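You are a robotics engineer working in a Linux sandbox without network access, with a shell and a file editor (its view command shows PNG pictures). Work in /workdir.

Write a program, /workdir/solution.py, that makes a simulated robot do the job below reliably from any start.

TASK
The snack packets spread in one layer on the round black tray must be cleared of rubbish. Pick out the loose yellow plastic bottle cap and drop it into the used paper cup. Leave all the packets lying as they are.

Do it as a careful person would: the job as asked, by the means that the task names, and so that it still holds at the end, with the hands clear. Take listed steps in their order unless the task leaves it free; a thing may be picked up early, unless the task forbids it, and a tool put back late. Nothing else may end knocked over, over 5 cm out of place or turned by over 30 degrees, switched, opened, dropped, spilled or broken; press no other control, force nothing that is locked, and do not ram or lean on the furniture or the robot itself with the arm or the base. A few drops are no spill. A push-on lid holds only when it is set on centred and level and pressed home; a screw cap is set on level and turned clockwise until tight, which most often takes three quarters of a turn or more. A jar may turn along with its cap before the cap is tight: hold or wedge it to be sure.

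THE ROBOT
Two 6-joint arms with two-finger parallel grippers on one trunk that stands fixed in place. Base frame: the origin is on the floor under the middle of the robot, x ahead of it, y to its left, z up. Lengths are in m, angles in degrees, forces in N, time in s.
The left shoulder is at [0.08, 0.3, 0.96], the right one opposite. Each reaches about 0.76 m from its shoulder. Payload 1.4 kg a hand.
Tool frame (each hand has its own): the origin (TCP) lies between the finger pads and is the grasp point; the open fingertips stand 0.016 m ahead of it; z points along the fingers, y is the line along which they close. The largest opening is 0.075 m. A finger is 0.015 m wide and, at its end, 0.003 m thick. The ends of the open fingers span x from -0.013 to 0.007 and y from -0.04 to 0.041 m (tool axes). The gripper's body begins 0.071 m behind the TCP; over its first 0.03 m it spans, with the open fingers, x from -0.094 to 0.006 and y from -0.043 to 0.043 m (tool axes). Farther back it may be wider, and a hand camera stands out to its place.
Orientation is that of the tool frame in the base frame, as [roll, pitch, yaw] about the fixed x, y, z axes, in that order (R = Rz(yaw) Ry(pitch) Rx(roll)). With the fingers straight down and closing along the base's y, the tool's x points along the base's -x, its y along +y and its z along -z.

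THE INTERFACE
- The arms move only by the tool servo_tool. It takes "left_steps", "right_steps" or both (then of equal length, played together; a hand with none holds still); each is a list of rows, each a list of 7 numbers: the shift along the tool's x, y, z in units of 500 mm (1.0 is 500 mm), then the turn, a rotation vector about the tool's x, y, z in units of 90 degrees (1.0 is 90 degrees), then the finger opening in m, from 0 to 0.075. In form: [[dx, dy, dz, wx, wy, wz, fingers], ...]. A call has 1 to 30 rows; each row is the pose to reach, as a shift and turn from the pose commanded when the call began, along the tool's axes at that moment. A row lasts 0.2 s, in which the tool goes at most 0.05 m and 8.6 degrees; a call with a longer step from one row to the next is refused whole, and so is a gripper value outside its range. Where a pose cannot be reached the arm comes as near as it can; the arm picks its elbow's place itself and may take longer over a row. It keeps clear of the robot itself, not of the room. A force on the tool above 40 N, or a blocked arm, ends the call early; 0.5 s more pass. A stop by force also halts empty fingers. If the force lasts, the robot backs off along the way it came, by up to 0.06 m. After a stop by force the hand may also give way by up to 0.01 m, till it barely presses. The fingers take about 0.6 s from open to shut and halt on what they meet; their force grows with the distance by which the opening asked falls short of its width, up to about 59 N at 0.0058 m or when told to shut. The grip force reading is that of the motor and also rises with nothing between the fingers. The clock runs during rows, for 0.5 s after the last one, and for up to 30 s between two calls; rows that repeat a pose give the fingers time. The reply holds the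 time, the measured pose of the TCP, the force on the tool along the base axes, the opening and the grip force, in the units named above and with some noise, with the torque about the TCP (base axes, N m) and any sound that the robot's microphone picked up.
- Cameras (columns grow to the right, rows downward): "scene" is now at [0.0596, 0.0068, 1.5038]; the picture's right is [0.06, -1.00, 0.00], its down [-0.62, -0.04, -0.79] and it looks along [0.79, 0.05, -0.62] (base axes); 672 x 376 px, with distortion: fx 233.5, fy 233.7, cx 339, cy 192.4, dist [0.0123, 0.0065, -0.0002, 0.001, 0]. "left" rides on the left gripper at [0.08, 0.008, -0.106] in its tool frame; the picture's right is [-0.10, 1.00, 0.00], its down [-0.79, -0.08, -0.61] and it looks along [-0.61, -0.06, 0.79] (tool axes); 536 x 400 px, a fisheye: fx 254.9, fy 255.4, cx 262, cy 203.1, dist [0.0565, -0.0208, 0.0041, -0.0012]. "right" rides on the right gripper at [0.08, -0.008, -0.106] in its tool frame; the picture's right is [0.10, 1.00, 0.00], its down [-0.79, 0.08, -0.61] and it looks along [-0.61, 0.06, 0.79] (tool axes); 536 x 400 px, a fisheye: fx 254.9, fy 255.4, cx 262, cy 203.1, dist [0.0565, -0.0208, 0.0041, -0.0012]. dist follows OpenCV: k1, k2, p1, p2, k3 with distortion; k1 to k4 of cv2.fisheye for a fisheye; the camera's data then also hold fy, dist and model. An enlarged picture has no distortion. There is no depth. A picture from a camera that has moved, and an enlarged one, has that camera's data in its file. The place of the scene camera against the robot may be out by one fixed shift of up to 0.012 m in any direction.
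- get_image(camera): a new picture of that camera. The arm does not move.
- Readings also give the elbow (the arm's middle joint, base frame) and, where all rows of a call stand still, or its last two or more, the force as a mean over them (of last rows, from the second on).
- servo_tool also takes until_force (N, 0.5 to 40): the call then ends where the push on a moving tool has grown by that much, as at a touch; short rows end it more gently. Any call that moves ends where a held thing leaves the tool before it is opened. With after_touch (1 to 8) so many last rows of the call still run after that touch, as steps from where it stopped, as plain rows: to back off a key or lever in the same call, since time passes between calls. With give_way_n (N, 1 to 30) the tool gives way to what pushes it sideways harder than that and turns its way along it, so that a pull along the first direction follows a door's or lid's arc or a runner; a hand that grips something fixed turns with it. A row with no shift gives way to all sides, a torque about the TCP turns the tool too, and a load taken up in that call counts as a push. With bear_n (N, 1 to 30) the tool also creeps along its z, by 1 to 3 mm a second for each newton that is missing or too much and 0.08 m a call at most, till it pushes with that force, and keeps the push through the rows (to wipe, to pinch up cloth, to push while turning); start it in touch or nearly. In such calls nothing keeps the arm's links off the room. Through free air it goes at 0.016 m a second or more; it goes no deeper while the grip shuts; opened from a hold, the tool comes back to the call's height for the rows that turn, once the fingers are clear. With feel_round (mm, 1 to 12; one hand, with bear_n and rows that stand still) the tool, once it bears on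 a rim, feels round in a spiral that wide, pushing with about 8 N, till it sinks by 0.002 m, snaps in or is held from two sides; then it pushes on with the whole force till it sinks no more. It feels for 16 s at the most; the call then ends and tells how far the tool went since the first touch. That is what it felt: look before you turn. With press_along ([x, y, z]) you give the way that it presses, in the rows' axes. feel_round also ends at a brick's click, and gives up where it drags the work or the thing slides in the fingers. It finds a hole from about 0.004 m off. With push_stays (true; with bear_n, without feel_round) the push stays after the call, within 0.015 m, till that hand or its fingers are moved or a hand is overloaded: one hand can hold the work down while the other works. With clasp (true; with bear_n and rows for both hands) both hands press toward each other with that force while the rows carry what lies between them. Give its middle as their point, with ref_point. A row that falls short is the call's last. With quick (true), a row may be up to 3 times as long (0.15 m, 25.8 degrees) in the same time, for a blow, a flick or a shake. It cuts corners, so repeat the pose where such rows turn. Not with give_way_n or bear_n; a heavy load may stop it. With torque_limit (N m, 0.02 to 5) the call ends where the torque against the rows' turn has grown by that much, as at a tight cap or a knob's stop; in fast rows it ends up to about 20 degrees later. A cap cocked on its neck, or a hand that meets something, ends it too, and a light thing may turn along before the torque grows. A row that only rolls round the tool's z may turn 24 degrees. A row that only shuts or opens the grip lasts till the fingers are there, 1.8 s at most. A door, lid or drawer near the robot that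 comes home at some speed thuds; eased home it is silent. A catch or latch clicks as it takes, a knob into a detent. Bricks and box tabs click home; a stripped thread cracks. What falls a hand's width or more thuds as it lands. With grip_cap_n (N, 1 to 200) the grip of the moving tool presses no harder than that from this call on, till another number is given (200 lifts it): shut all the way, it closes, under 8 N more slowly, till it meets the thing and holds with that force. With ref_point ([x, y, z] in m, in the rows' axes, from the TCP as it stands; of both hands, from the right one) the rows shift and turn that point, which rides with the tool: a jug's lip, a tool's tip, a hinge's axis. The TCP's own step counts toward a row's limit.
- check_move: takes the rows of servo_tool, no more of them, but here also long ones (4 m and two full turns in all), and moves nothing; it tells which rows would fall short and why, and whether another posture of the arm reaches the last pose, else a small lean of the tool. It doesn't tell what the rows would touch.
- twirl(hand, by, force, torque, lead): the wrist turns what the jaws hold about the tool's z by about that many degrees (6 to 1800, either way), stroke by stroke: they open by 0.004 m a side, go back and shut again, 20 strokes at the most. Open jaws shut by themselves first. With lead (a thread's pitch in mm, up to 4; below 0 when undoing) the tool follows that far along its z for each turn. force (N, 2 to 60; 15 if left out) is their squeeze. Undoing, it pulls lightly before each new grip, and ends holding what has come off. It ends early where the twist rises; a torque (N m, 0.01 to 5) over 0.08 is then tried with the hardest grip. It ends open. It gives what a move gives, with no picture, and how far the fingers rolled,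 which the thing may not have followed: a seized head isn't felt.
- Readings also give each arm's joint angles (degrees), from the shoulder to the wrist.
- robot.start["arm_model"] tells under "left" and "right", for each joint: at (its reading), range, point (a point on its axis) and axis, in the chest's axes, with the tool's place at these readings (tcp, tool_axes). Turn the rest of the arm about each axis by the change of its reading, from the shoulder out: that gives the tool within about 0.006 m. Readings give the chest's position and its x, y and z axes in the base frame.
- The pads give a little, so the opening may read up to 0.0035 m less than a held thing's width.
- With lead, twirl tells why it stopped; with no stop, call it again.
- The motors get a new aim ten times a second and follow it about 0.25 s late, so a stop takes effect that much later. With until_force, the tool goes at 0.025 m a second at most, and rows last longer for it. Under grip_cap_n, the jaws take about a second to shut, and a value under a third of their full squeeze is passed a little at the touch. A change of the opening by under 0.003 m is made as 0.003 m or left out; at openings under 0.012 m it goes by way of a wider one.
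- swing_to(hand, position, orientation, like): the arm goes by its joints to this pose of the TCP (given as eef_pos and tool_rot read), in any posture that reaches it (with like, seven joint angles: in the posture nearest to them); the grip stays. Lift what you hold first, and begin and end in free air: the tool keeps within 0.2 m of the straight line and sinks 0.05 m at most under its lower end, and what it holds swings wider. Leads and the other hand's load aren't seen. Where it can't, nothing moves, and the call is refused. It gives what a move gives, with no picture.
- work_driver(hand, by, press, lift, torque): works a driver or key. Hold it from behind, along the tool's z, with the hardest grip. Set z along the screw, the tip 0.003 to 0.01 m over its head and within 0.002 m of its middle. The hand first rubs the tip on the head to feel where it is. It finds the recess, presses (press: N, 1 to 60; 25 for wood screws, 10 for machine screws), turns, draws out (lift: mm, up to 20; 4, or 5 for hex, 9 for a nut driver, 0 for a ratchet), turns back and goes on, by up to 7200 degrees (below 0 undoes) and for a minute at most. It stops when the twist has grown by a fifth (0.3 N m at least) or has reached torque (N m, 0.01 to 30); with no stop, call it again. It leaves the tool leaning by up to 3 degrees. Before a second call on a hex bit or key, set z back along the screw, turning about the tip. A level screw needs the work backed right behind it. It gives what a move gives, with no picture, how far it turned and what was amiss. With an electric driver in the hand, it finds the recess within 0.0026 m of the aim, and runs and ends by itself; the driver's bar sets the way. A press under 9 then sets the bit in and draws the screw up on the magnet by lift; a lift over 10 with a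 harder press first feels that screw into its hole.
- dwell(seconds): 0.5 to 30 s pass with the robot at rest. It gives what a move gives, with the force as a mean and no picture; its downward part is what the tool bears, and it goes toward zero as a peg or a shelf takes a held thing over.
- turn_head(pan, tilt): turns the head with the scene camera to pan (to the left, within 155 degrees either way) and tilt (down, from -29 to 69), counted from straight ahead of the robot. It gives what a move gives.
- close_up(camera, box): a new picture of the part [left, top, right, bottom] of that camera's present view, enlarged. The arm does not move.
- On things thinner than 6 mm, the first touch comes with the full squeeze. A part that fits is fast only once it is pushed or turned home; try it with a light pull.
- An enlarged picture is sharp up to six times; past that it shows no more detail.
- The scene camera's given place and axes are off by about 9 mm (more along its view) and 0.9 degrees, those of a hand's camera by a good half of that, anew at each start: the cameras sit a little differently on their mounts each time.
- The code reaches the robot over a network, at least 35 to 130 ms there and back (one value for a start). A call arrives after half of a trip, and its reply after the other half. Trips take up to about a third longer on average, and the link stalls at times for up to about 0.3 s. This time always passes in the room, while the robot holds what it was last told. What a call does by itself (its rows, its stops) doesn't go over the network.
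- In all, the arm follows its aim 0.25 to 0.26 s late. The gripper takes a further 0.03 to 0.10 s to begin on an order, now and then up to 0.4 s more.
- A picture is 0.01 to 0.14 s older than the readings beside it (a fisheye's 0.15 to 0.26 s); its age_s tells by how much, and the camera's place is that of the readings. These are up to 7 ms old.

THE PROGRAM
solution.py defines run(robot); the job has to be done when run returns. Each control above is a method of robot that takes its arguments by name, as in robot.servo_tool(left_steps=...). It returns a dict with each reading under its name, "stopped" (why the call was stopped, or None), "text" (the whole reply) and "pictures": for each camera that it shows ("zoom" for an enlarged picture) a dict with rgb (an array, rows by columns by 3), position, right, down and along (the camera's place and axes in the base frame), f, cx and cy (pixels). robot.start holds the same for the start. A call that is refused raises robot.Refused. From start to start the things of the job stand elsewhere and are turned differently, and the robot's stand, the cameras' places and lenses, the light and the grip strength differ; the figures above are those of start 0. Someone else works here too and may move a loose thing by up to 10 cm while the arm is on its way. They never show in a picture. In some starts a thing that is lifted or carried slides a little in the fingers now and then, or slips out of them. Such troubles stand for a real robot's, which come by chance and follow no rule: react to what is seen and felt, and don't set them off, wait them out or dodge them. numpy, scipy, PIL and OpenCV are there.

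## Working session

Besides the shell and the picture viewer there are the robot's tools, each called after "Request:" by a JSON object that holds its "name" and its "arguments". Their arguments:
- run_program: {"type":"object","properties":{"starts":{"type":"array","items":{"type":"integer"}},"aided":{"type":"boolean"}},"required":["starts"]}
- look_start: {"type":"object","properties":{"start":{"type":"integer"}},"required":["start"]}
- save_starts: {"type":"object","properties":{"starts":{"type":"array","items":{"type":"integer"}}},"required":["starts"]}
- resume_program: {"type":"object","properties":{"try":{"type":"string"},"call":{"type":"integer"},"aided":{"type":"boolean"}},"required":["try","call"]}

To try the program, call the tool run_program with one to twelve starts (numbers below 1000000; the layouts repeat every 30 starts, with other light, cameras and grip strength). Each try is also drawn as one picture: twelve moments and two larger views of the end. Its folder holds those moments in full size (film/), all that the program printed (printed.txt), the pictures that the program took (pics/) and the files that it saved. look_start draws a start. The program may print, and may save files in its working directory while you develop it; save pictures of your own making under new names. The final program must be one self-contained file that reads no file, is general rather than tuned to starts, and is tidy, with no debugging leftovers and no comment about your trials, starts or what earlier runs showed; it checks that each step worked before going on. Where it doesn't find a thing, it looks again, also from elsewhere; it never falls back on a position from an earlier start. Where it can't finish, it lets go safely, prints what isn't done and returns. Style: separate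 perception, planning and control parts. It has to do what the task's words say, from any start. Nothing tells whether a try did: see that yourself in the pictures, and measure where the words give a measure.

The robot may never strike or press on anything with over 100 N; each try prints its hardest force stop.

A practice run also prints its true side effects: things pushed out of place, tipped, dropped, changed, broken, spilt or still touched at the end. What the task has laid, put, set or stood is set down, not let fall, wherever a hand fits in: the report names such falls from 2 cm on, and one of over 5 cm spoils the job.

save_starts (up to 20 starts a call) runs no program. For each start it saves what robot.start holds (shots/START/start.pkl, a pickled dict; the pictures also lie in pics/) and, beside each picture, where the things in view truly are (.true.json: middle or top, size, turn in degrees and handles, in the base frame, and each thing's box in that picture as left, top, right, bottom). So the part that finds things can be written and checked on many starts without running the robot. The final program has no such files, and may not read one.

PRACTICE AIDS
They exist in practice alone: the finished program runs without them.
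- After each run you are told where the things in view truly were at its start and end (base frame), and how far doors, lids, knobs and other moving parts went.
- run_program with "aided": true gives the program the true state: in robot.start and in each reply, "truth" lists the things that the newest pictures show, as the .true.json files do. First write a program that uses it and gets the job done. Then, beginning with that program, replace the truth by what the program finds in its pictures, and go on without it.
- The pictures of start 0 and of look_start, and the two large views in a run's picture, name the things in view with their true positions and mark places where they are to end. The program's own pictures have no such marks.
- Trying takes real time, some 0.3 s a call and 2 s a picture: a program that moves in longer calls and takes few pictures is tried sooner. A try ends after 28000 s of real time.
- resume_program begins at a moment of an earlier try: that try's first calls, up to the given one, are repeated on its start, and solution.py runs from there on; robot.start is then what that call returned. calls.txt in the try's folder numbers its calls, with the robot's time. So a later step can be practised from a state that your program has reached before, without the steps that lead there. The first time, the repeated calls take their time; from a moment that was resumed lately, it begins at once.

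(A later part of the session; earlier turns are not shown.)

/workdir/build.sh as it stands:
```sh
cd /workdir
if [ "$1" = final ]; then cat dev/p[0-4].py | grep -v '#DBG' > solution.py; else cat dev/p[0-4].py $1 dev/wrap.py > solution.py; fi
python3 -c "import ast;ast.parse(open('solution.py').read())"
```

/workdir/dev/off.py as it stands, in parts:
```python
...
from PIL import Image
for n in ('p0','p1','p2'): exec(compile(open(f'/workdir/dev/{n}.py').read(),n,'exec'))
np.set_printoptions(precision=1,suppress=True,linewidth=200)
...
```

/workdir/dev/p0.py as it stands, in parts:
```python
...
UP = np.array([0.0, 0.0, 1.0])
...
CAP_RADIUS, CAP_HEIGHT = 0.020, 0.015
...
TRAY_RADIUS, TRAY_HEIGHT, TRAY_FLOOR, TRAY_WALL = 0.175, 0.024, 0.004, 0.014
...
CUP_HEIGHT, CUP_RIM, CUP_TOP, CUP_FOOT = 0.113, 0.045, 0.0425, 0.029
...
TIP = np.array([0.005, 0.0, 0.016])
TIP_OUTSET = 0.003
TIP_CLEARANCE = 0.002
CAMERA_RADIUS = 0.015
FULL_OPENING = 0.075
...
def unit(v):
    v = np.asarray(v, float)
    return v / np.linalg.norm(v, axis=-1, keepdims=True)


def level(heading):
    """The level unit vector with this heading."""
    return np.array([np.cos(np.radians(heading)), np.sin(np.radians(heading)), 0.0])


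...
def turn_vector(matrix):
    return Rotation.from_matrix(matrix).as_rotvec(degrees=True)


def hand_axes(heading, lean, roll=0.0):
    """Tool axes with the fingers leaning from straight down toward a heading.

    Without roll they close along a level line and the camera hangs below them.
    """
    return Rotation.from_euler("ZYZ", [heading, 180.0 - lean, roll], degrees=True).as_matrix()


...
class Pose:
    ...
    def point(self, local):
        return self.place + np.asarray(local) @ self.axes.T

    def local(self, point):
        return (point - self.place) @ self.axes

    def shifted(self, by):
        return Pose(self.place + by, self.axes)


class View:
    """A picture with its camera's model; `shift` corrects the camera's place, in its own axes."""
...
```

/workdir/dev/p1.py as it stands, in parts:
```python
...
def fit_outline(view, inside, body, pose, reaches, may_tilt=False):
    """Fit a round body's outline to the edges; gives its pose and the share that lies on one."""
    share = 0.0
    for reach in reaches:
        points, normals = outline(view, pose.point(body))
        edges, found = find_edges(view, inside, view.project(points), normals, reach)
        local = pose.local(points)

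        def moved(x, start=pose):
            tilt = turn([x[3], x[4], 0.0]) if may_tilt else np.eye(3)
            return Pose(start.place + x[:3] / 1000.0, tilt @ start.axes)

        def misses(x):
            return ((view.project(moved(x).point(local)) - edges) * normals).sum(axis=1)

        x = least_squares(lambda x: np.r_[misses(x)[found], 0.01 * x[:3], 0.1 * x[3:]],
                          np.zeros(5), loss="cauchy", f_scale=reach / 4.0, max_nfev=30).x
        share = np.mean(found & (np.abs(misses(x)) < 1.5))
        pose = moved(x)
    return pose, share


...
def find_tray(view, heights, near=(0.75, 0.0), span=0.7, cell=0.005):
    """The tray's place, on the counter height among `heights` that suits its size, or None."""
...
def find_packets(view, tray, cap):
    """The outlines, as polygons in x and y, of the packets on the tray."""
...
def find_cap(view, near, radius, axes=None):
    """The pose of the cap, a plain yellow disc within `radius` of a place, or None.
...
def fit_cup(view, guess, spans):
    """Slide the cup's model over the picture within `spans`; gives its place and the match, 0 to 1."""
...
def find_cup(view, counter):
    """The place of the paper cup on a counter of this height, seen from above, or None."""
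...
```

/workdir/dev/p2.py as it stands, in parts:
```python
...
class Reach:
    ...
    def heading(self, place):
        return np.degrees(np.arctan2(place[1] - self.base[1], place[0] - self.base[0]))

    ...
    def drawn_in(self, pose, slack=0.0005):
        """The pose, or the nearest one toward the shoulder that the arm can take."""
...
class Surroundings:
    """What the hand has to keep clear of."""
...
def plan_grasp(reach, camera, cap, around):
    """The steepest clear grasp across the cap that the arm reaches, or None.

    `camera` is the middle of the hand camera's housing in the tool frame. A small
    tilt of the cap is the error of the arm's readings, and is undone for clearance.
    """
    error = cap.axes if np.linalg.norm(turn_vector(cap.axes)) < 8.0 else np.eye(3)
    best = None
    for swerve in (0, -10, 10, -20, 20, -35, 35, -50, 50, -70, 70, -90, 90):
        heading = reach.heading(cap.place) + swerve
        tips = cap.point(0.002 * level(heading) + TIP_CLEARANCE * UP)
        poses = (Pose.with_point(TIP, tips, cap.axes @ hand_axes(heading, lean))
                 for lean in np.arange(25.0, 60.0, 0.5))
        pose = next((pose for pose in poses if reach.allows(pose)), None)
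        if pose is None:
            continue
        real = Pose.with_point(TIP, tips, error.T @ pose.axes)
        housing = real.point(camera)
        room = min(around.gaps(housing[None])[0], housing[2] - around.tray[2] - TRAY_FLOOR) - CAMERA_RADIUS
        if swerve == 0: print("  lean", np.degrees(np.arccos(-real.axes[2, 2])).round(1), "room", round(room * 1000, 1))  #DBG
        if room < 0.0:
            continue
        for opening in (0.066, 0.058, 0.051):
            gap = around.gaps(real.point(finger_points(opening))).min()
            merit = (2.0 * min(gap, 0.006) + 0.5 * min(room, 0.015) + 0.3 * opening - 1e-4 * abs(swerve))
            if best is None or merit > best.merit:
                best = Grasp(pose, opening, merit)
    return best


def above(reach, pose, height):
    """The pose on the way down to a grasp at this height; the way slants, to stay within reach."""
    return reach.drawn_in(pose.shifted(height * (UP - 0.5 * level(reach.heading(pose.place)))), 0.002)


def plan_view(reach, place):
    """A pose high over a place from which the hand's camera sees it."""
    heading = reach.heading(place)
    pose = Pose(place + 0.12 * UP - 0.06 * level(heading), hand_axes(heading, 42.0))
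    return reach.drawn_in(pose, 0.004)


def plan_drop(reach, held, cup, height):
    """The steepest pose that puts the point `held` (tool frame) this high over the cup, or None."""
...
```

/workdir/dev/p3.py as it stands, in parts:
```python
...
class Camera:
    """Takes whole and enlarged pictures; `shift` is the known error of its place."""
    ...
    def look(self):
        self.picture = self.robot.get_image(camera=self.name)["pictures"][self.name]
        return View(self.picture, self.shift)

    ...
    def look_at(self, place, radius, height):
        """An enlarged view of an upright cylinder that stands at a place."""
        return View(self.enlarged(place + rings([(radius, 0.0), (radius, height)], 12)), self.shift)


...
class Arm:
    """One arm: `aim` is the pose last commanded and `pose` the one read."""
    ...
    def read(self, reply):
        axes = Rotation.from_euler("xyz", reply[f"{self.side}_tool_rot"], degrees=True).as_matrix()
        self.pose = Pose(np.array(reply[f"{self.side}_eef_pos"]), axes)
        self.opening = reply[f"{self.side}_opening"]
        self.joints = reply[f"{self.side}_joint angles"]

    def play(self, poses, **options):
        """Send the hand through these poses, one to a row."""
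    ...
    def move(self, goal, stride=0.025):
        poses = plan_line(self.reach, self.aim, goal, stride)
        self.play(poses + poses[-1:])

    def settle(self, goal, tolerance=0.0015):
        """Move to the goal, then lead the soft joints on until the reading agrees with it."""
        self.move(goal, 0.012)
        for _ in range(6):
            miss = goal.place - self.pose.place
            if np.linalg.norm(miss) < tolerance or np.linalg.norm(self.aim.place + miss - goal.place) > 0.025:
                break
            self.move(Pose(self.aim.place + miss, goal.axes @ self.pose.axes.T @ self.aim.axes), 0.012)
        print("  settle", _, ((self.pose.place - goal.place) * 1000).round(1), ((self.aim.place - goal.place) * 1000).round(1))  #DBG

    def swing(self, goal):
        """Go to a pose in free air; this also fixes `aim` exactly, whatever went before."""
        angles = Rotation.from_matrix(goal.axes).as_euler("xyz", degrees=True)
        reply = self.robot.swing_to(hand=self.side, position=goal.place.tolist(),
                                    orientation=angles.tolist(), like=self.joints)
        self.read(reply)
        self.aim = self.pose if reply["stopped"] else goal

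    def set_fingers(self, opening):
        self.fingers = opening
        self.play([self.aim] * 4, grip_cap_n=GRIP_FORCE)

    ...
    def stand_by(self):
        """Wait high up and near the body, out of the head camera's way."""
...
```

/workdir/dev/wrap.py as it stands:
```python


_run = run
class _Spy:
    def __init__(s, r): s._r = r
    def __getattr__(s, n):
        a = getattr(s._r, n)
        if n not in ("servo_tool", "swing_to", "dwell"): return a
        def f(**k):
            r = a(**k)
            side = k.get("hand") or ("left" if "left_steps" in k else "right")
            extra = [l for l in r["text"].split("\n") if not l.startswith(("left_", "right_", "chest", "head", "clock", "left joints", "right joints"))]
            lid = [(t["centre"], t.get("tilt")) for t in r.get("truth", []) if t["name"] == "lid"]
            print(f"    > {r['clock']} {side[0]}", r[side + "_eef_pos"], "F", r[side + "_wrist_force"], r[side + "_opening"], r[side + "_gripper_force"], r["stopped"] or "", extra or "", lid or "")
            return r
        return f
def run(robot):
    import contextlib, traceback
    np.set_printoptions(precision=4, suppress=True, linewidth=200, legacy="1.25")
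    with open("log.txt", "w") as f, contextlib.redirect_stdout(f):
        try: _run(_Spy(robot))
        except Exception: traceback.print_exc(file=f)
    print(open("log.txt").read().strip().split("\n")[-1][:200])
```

Request:
{"name": "run_program", "arguments": {"starts": [0]}}

```text
start 0: the program ran to its end; ended at 60 s after 40 calls; force stops 0; side effects: none; picture: runs/005_start0/film.png
truly, at the start (base frame, m): lid middle [0.69, 0.15, 0.921], turned 0.0 degrees; used paper cup middle [0.67, -0.15, 0.967], turned 0.0 degrees; peanut packet middle [0.691, 0.238, 0.928], turned 90.0 degrees; peanut packet middle [0.691, 0.045, 0.928], turned 90.0 degrees; bean packet middle [0.818, 0.172, 0.928], turned 1.0 degrees; tumbler middle [0.67, 0.45, 0.956], turned 0.0 degrees; kitchen scale tare button middle [0.614, 0.595, 0.929], slid to -0.0 (shut 0.0, open 0.002); round tray middle [0.733, 0.14, 0.922], turned 0.0 degrees; top counter drawer middle [0.775, 0.47, 0.778], slid to 0.0 (shut 0.0, open 0.475)
truly, at the end (base frame, m): lid middle [0.69, 0.15, 0.921], turned 0.0 degrees; used paper cup middle [0.67, -0.15, 0.967], turned 0.0 degrees; peanut packet middle [0.691, 0.238, 0.928], turned 90.0 degrees; peanut packet middle [0.691, 0.045, 0.928], turned 90.0 degrees; bean packet middle [0.818, 0.172, 0.928], turned 1.0 degrees; round tray middle [0.733, 0.14, 0.922], turned 0.0 degrees; tumbler middle [0.67, 0.45, 0.956], turned 0.0 degrees; sponge middle [0.87, -0.1, 0.926]; pint glass middle [0.85, 0.46, 0.985], turned 0.0 degrees; bottle opener middle [1.043, 0.25, 0.917], turned 0.0 degrees; top counter drawer middle [0.775, 0.47, 0.778], slid to 0.0 (shut 0.0, open 0.475); pint glass middle [0.99, 0.43, 0.985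], turned 0.0 degrees; kitchen scale tare button middle [0.614, 0.595, 0.929], slid to -0.0 (shut 0.0, open 0.002)
truly, parts that move: kitchen scale tare button slides from 0 (shut) to 2 (open) mm: -0 at the start, -0 to -0 on the way, -0 at the end; top counter drawer slides from 0 (shut) to 475 (open) mm: 0 at the start, 0 to 0 on the way, 0 at the end
open [ 0.1 -1.1  0. ] [12.8, 54.7, 0.0, 32.5, 47.6, 89.4, -0.6]
```

```bash
cd /workdir; cat runs/005_start0/log.txt
```

```text
dwell pre [-1.3  1.8  6.5] [13.3, 51.9, 0.0, 28.0, 54.0, 90.4, 0.4]
dwell 0 [-1.2  1.6  7.4] [13.4, 55.1, 0.0, 28.9, 50.1, 90.4, 0.4]
    [-1.2  1.6  7.4] [13.4, 55.1, 0.0, 28.9, 50.1, 90.4, 0.4]
    [-1.2  1.6  7.4] [13.4, 55.1, 0.0, 28.9, 50.1, 90.4, 0.4]
    [-1.2  1.6  7.4] [13.4, 55.1, 0.0, 28.9, 50.1, 90.4, 0.4]
    [-1.2  1.6  7.4] [13.4, 55.1, 0.0, 28.9, 50.1, 90.4, 0.4]
    [-1.2  1.6  7.4] [13.4, 55.1, 0.0, 28.9, 50.1, 90.4, 0.4]
rows pre [-0.   1.6  5.9] [13.3, 53.7, 0.0, 24.7, 55.8, 90.4, 0.4]
rows 0 [0.1 1.7 8.9] [13.3, 56.0, 0.0, 27.0, 50.9, 90.4, 0.4]
    [-0.   1.7  8.7] [13.3, 56.0, 0.0, 27.0, 50.9, 90.4, 0.4]
    [-0.   1.7  8.7] [13.3, 56.0, 0.0, 27.0, 50.9, 90.4, 0.4]
    [-0.   1.7  8.7] [13.3, 56.0, 0.0, 27.0, 50.9, 90.4, 0.4]
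    [-0.   1.7  8.7] [13.3, 56.0, 0.0, 27.0, 50.9, 90.4, 0.4]
    [-0.   1.7  8.7] [13.3, 56.0, 0.0, 27.0, 50.9, 90.4, 0.4]
long pre [-0.6  1.2 10.6] [13.4, 53.0, 0.0, 25.1, 55.6, 90.4, 0.4]
long 0 [-2.8  1.6  2.5] [13.4, 55.3, 0.0, 29.4, 50.2, 90.4, 0.4]
    [-2.8  1.6  2.5] [13.4, 55.3, 0.0, 29.4, 50.2, 90.4, 0.4]
    [-2.8  1.6  2.5] [13.4, 55.3, 0.0, 29.4, 50.2, 90.4, 0.4]
slow pre [-1.8  1.5  5.8] [13.4, 52.4, 0.0, 27.1, 54.7, 90.3, 0.3]
slow 0 [-2.3  0.7  5.4] [13.4, 55.4, 0.0, 28.5, 50.6, 90.2, 0.3]
    [-2.3  0.7  5.4] [13.4, 55.4, 0.0, 28.5, 50.6, 90.2, 0.3]
    [-2.3  0.7  5.4] [13.4, 55.4, 0.0, 28.5, 50.6, 90.2, 0.3]
    [-2.3  0.7  5.4] [13.4, 55.4, 0.0, 28.5, 50.6, 90.2, 0.3]
    [-2.3  0.7  5.4] [13.4, 55.4, 0.0, 28.5, 50.6, 90.2, 0.3]
    [-2.3  0.7  5.4] [13.4, 55.4, 0.0, 28.5, 50.6, 90.2, 0.3]
down2 [-0.4  0.3  7.2] [13.4, 55.2, 0.0, 29.2, 49.6, 90.2, 0.3]
down2 [-0.3  0.5  6.3] [13.4, 55.1, 0.0, 30.0, 49.0, 90.2, 0.3]
down2 [0.4 0.7 2.9] [13.4, 55.1, 0.0, 31.1, 48.2, 90.2, 0.3]
left2 [-0.  -0.2  0.4] [13.3, 55.0, 0.0, 31.8, 47.9, 90.1, 0.2]
left2 [ 0.2 -1.7 -0.2] [13.2, 55.0, 0.0, 32.0, 47.8, 90.0, 0.0]
left2 [-0.2 -1.6 -3.7] [12.9, 54.9, 0.0, 32.7, 47.6, 89.8, -0.2]
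shut [ 0.1 -0.9 -0.7] [12.8, 54.4, 0.0, 33.3, 47.1, 89.4, -0.6]
open [ 0.1 -1.1  0. ] [12.8, 54.7, 0.0, 32.5, 47.6, 89.4, -0.6]
```

```bash
cd /workdir; cat > dev/exp2.py <<'E'
def run(robot):
    robot = robot._r
    a = Arm(robot, "left")
    a.move(a.aim.shifted(0.1 * UP), 0.04); a.raised = True; a.stand_by()
    g = a.reach.drawn_in(Pose(np.array([0.69, 0.15, 0.99]), hand_axes(-13.5, 45.5)), 0.004)
    def err(): print(((a.pose.place - a.aim.place) * 1000).round(1), end=" ")
    for mode in ("tiny", "half", "longhalf", "fingers", "cap", "crawl", "swing"):
        print("\n" + mode, end=": ")
        a.move(above(a.reach, g, 0.07)); a.move(above(a.reach, g, 0.03)); err()
        a.move(g, 0.0012 if mode == "crawl" else 0.012); err()
        for k in range(7):
            s = (-1) ** k * UP
            if mode == "tiny": a.move(g.shifted(0.00005 * s))
            if mode in ("half", "crawl"): a.move(g.shifted(0.0004 * s))
            if mode == "longhalf": a.play([g.shifted(0.0004 * s)] * 12)
            if mode == "fingers": a.set_fingers(0.06 + 0.004 * s[2])
            if mode == "cap": a.set_fingers(a.fingers)
            if mode == "swing": a.swing(g)
            err()
    print("\nend")
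E
sh build.sh dev/exp2.py
```

```text
(no output)
```

Request:
{"name": "run_program", "arguments": {"starts": [0], "aided": true}}

```text
start 0: the program ran to its end; ended at 109 s after 73 calls; force stops 0; side effects: none; picture: runs/006_start0/film.png
truly, at the start (base frame, m): lid middle [0.69, 0.15, 0.921], turned 0.0 degrees; used paper cup middle [0.67, -0.15, 0.967], turned 0.0 degrees; peanut packet middle [0.691, 0.238, 0.928], turned 90.0 degrees; peanut packet middle [0.691, 0.045, 0.928], turned 90.0 degrees; bean packet middle [0.818, 0.172, 0.928], turned 1.0 degrees; tumbler middle [0.67, 0.45, 0.956], turned 0.0 degrees; kitchen scale tare button middle [0.614, 0.595, 0.929], slid to -0.0 (shut 0.0, open 0.002); round tray middle [0.733, 0.14, 0.922], turned 0.0 degrees; top counter drawer middle [0.775, 0.47, 0.778], slid to 0.0 (shut 0.0, open 0.475)
truly, at the end (base frame, m): lid middle [0.69, 0.15, 0.921], turned 0.0 degrees; used paper cup middle [0.67, -0.15, 0.967], turned 0.0 degrees; peanut packet middle [0.691, 0.238, 0.928], turned 90.0 degrees; peanut packet middle [0.691, 0.045, 0.928], turned 90.0 degrees; bean packet middle [0.818, 0.172, 0.928], turned 1.0 degrees; round tray middle [0.733, 0.14, 0.922], turned 0.0 degrees; tumbler middle [0.67, 0.45, 0.956], turned 0.0 degrees; sponge middle [0.87, -0.1, 0.926]; pint glass middle [0.85, 0.46, 0.985], turned 0.0 degrees; bottle opener middle [1.043, 0.25, 0.917], turned 0.0 degrees; top counter drawer middle [0.775, 0.47, 0.778], slid to 0.0 (shut 0.0, open 0.475); pint glass middle [0.99, 0.43, 0.985], turned 0.0 degrees; kitchen scale tare button middle [0.614, 0.595, 0.929], slid to -0.0 (shut 0.0, open 0.002)
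truly, parts that move: kitchen scale tare button slides from 0 (shut) to 2 (open) mm: -0 at the start, -0 to -0 on the way, -0 at the end; top counter drawer slides from 0 (shut) to 475 (open) mm: 0 at the start, 0 to 0 on the way, 0 at the end
end
```

```bash
cd /workdir; cat runs/006_start0/log.txt; awk '{printf "%s ", $2}' runs/006_start0/calls.txt
```

```text
tiny: [-1.2  1.2  6.7] [-1.4  0.9  4.6] [-1.4  1.   4.6] [-1.4  1.   4.7] [-0.9  0.8  4.1] [-0.9  0.8  4.2] [-0.4  1.   4. ] [-0.4  1.   4. ] [-0.4  1.   4. ] 
half: [-1.8  0.7  8.1] [-1.8  1.1  6.9] [-1.7  1.3  6.4] [-1.7  1.3  7.2] [-1.4  1.4  6.1] [-0.7  1.6  5.6] [-0.3  1.   4.8] [-0.3  1.   5.5] [-0.3  1.   4.8] 
longhalf: [-1.1  1.1  7.7] [-1.3  1.   5.1] [-1.3  1.   4.9] [-1.3  1.   5.7] [-0.6  0.8  5.1] [-0.3  0.9  6.1] [0.2 1.  5.7] [0.2 1.  2.9] [0.1 0.8 2.1] 
fingers: [-2.2  1.1  5.7] [-1.6  1.   6.4] [-0.2  0.7 -4.4] [-0.3  0.6  1.7] [-0.   0.7 -0.4] [-0.2  0.8  1.7] [0.2 1.1 0. ] [-0.5  1.3  3.9] [-0.2  1.3  1.8] 
cap: [-1.4  0.9  9.1] [-0.7  0.7  5. ] [-0.7  0.7  5. ] [-0.7  0.7  5. ] [-0.7  0.7  5. ] [-0.7  0.7  5. ] [-0.7  0.7  5. ] [-0.7  0.7  5. ] [-0.7  0.7  5. ] 
crawl: [0.6 0.5 4.8] [-0.7  0.7  4. ] [-0.3  0.3  5.1] [-0.3  0.5  5.1] [-0.3  0.4  4.3] [-0.2  0.3  4.3] [-0.1  0.3  3.5] [-0.2  0.3  3.8] [-0.2  0.3  3. ] 
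swing: [-1.2  0.6  5.9] [-1.6  0.7  7.3] [-1.5  0.8  7.1] [-1.5  0.8  7.1] [-1.5  0.8  7.1] [-1.5  0.8  7.1] [-1.5  0.8  7.1] [-1.5  0.8  7.1] [-1.5  0.8  7.1] 
end
1.4 4.8 5.5 8.5 9.6 11.0 12.0 13.0 13.9 14.9 15.9 16.8 17.8 19.4 20.5 21.9 22.9 23.8 24.8 25.8 26.7 27.7 28.7 30.2 31.4 32.8 35.7 38.7 41.6 44.6 47.6 50.5 53.5 55.1 56.2 57.6 59.9 61.5 63.0 64.6 66.6 68.2 70.0 71.5 72.7 74.1 75.4 76.8 78.2 79.5 80.9 82.3 83.6 85.2 86.3 92.7 93.8 94.8 95.7 96.7 97.7 98.6 99.6 101.1 102.3 103.8 104.5 105.3 106.1 106.8 107.6 108.4 109.1 
```

```bash
cd /workdir; python3 - <<'E'
def sub(f,a,b):
    s=open(f).read(); assert s.count(a)==1,(f,a,s.count(a)); open(f,'w').write(s.replace(a,b))
def cut(f,a,b,new=''):
    s=open(f).read(); i=s.index(a); j=s.index(b,i); open(f,'w').write(s[:i]+new+s[j:])
sub('dev/p0.py','TIP_OUTSET = 0.003','TIP_OUTSET = 0.0016')
sub('dev/p0.py','TIP_CLEARANCE = 0.002\n','')
sub('dev/p2.py','0.002 * level(heading) + TIP_CLEARANCE * UP','0.002 * level(heading) - 0.002 * UP')
cut('dev/p3.py','    def settle','    def swing')
sub('dev/p1.py','''        local = pose.local(points)
''','''        local, eye = pose.local(points), unit(pose.local(view.place))
        glare = (eye[2] < 0.3) & (local[:, 2] > CAP_HEIGHT / 2) & (local[:, :2] @ eye[:2] < -0.002)
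        found &= ~glare
''')
sub('dev/p1.py','share = np.mean(found & (np.abs(misses(x)) < 1.5))','share = np.mean((found & (np.abs(misses(x)) < 1.5))[~glare])')
E
cat > dev/ed.py <<'E'
def sub(f,a,b):
    f='/workdir/dev/'+f+'.py'; s=open(f).read(); assert s.count(a)==1,(f,a,s.count(a)); open(f,'w').write(s.replace(a,b))
def cut(f,a,b,new=''):
    f='/workdir/dev/'+f+'.py'; s=open(f).read(); i=s.index(a); j=s.index(b,i) if b else len(s); open(f,'w').write(s[:i]+new+s[j:])
E
cat > dev/p4.py <<'E'
# ------------------------------------------------------------------- the job

class Job:
    def __init__(self, robot):
        self.robot = robot
        self.head = Camera(robot, "scene")
        self.arms = [Arm(robot, side) for side in ("left", "right")]

    def do(self):
        self.robot.turn_head(pan=0, tilt=42)
        tray = find_tray(self.head.look(), np.arange(0.7, 1.1, 0.008))
        view = self.head.look_at(tray, TRAY_RADIUS + 0.03, TRAY_HEIGHT)
        cap = find_cap(view, tray, TRAY_RADIUS + 0.05)
        tray = find_tray(view, [cap.place[2] - TRAY_FLOOR], tray, 0.26, 0.002)
        packets = find_packets(view, tray, cap.place)
        cup = find_cup(self.head.look_at(tray, 0.5, 0.0), tray[2])
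        print("scene", tray, cap.place, cup, len(packets))
        arm = self.arms[0]
        arm.stand_by()
        arm.move(plan_view(arm.reach, cap.place))
        cap = self.see_cap(arm, cap.place, 0.15)
        hand_view = View(arm.camera.picture, arm.camera.shift)
        bias = find_tray(hand_view, [cap.place[2] - TRAY_FLOOR], tray, 0.26, 0.002) - tray
        print("tray", tray + bias, "bias", bias * 1000)
        self.head.shift = view.axes @ bias
        around = Surroundings(tray + bias, [np.float32(p + bias[:2]) for p in packets], cup + bias)
        for height in (0.06, 0.025, 0.0):
            grasp = plan_grasp(arm.reach, arm.housing, cap, around)
            arm.move(above(arm.reach, grasp.pose, height), 0.008 + height / 4)
            if height < 0.05:
                arm.set_fingers(grasp.opening if height else 0.05)
            cap = self.see_cap(arm, cap.place, 0.12) or cap
        arm.set_fingers(0.0)
        self.see_cap(arm, cap.place, 0.12)
        try:
            arm.move(above(arm.reach, grasp.pose, 0.07), 0.012)
            held = self.see_cap(arm, arm.pose.point(TIP), 0.05)
            held = arm.pose.local(held.point(CAP_HEIGHT / 2 * UP))
            print("held", held * 1000)
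            cup = find_cup(self.head.look_at(around.cup, 0.17, CUP_HEIGHT), around.tray[2])
            print("cup", cup)
            for back, height in ((0.06, 0.05), (0.0, 0.04), (0.0, 0.02)):
                pose = plan_drop(arm.reach, held, cup, height)
                arm.move(pose.shifted(-back * level(arm.reach.heading(cup))))
                cup, match = fit_cup(arm.camera.look(), cup, (0.03, 0.03, 0.02))
                print("cup", cup, match)
                assert match > 0.6
            arm.set_fingers(0.06)
        except (Interrupted, AssertionError) as e:
            print("STOP", e)
        arm.camera.look()
        arm.move(arm.aim.shifted(0.04 * UP - 0.08 * level(arm.reach.heading(cup))))
        arm.stand_by()
        self.head.look_at(tray - (0, 0.1, 0), 0.35, 0.0)

    def see_cap(self, arm, near, radius):
        cap = find_cap(arm.camera.look(), near, radius, np.eye(3))
        near = near if cap is None else cap.place
        cap = find_cap(arm.camera.look_at(near, 0.05, CAP_HEIGHT), near, 0.05, np.eye(3))
        print("cap", *([None] if cap is None else (cap.place.round(4), turn_vector(cap.axes).round(1), (cap.local(arm.pose.point(TIP)) * 1000).round(1))))
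        return cap


def run(robot):
    Job(robot).do()
E
sh build.sh
```

```text
(no output)
```

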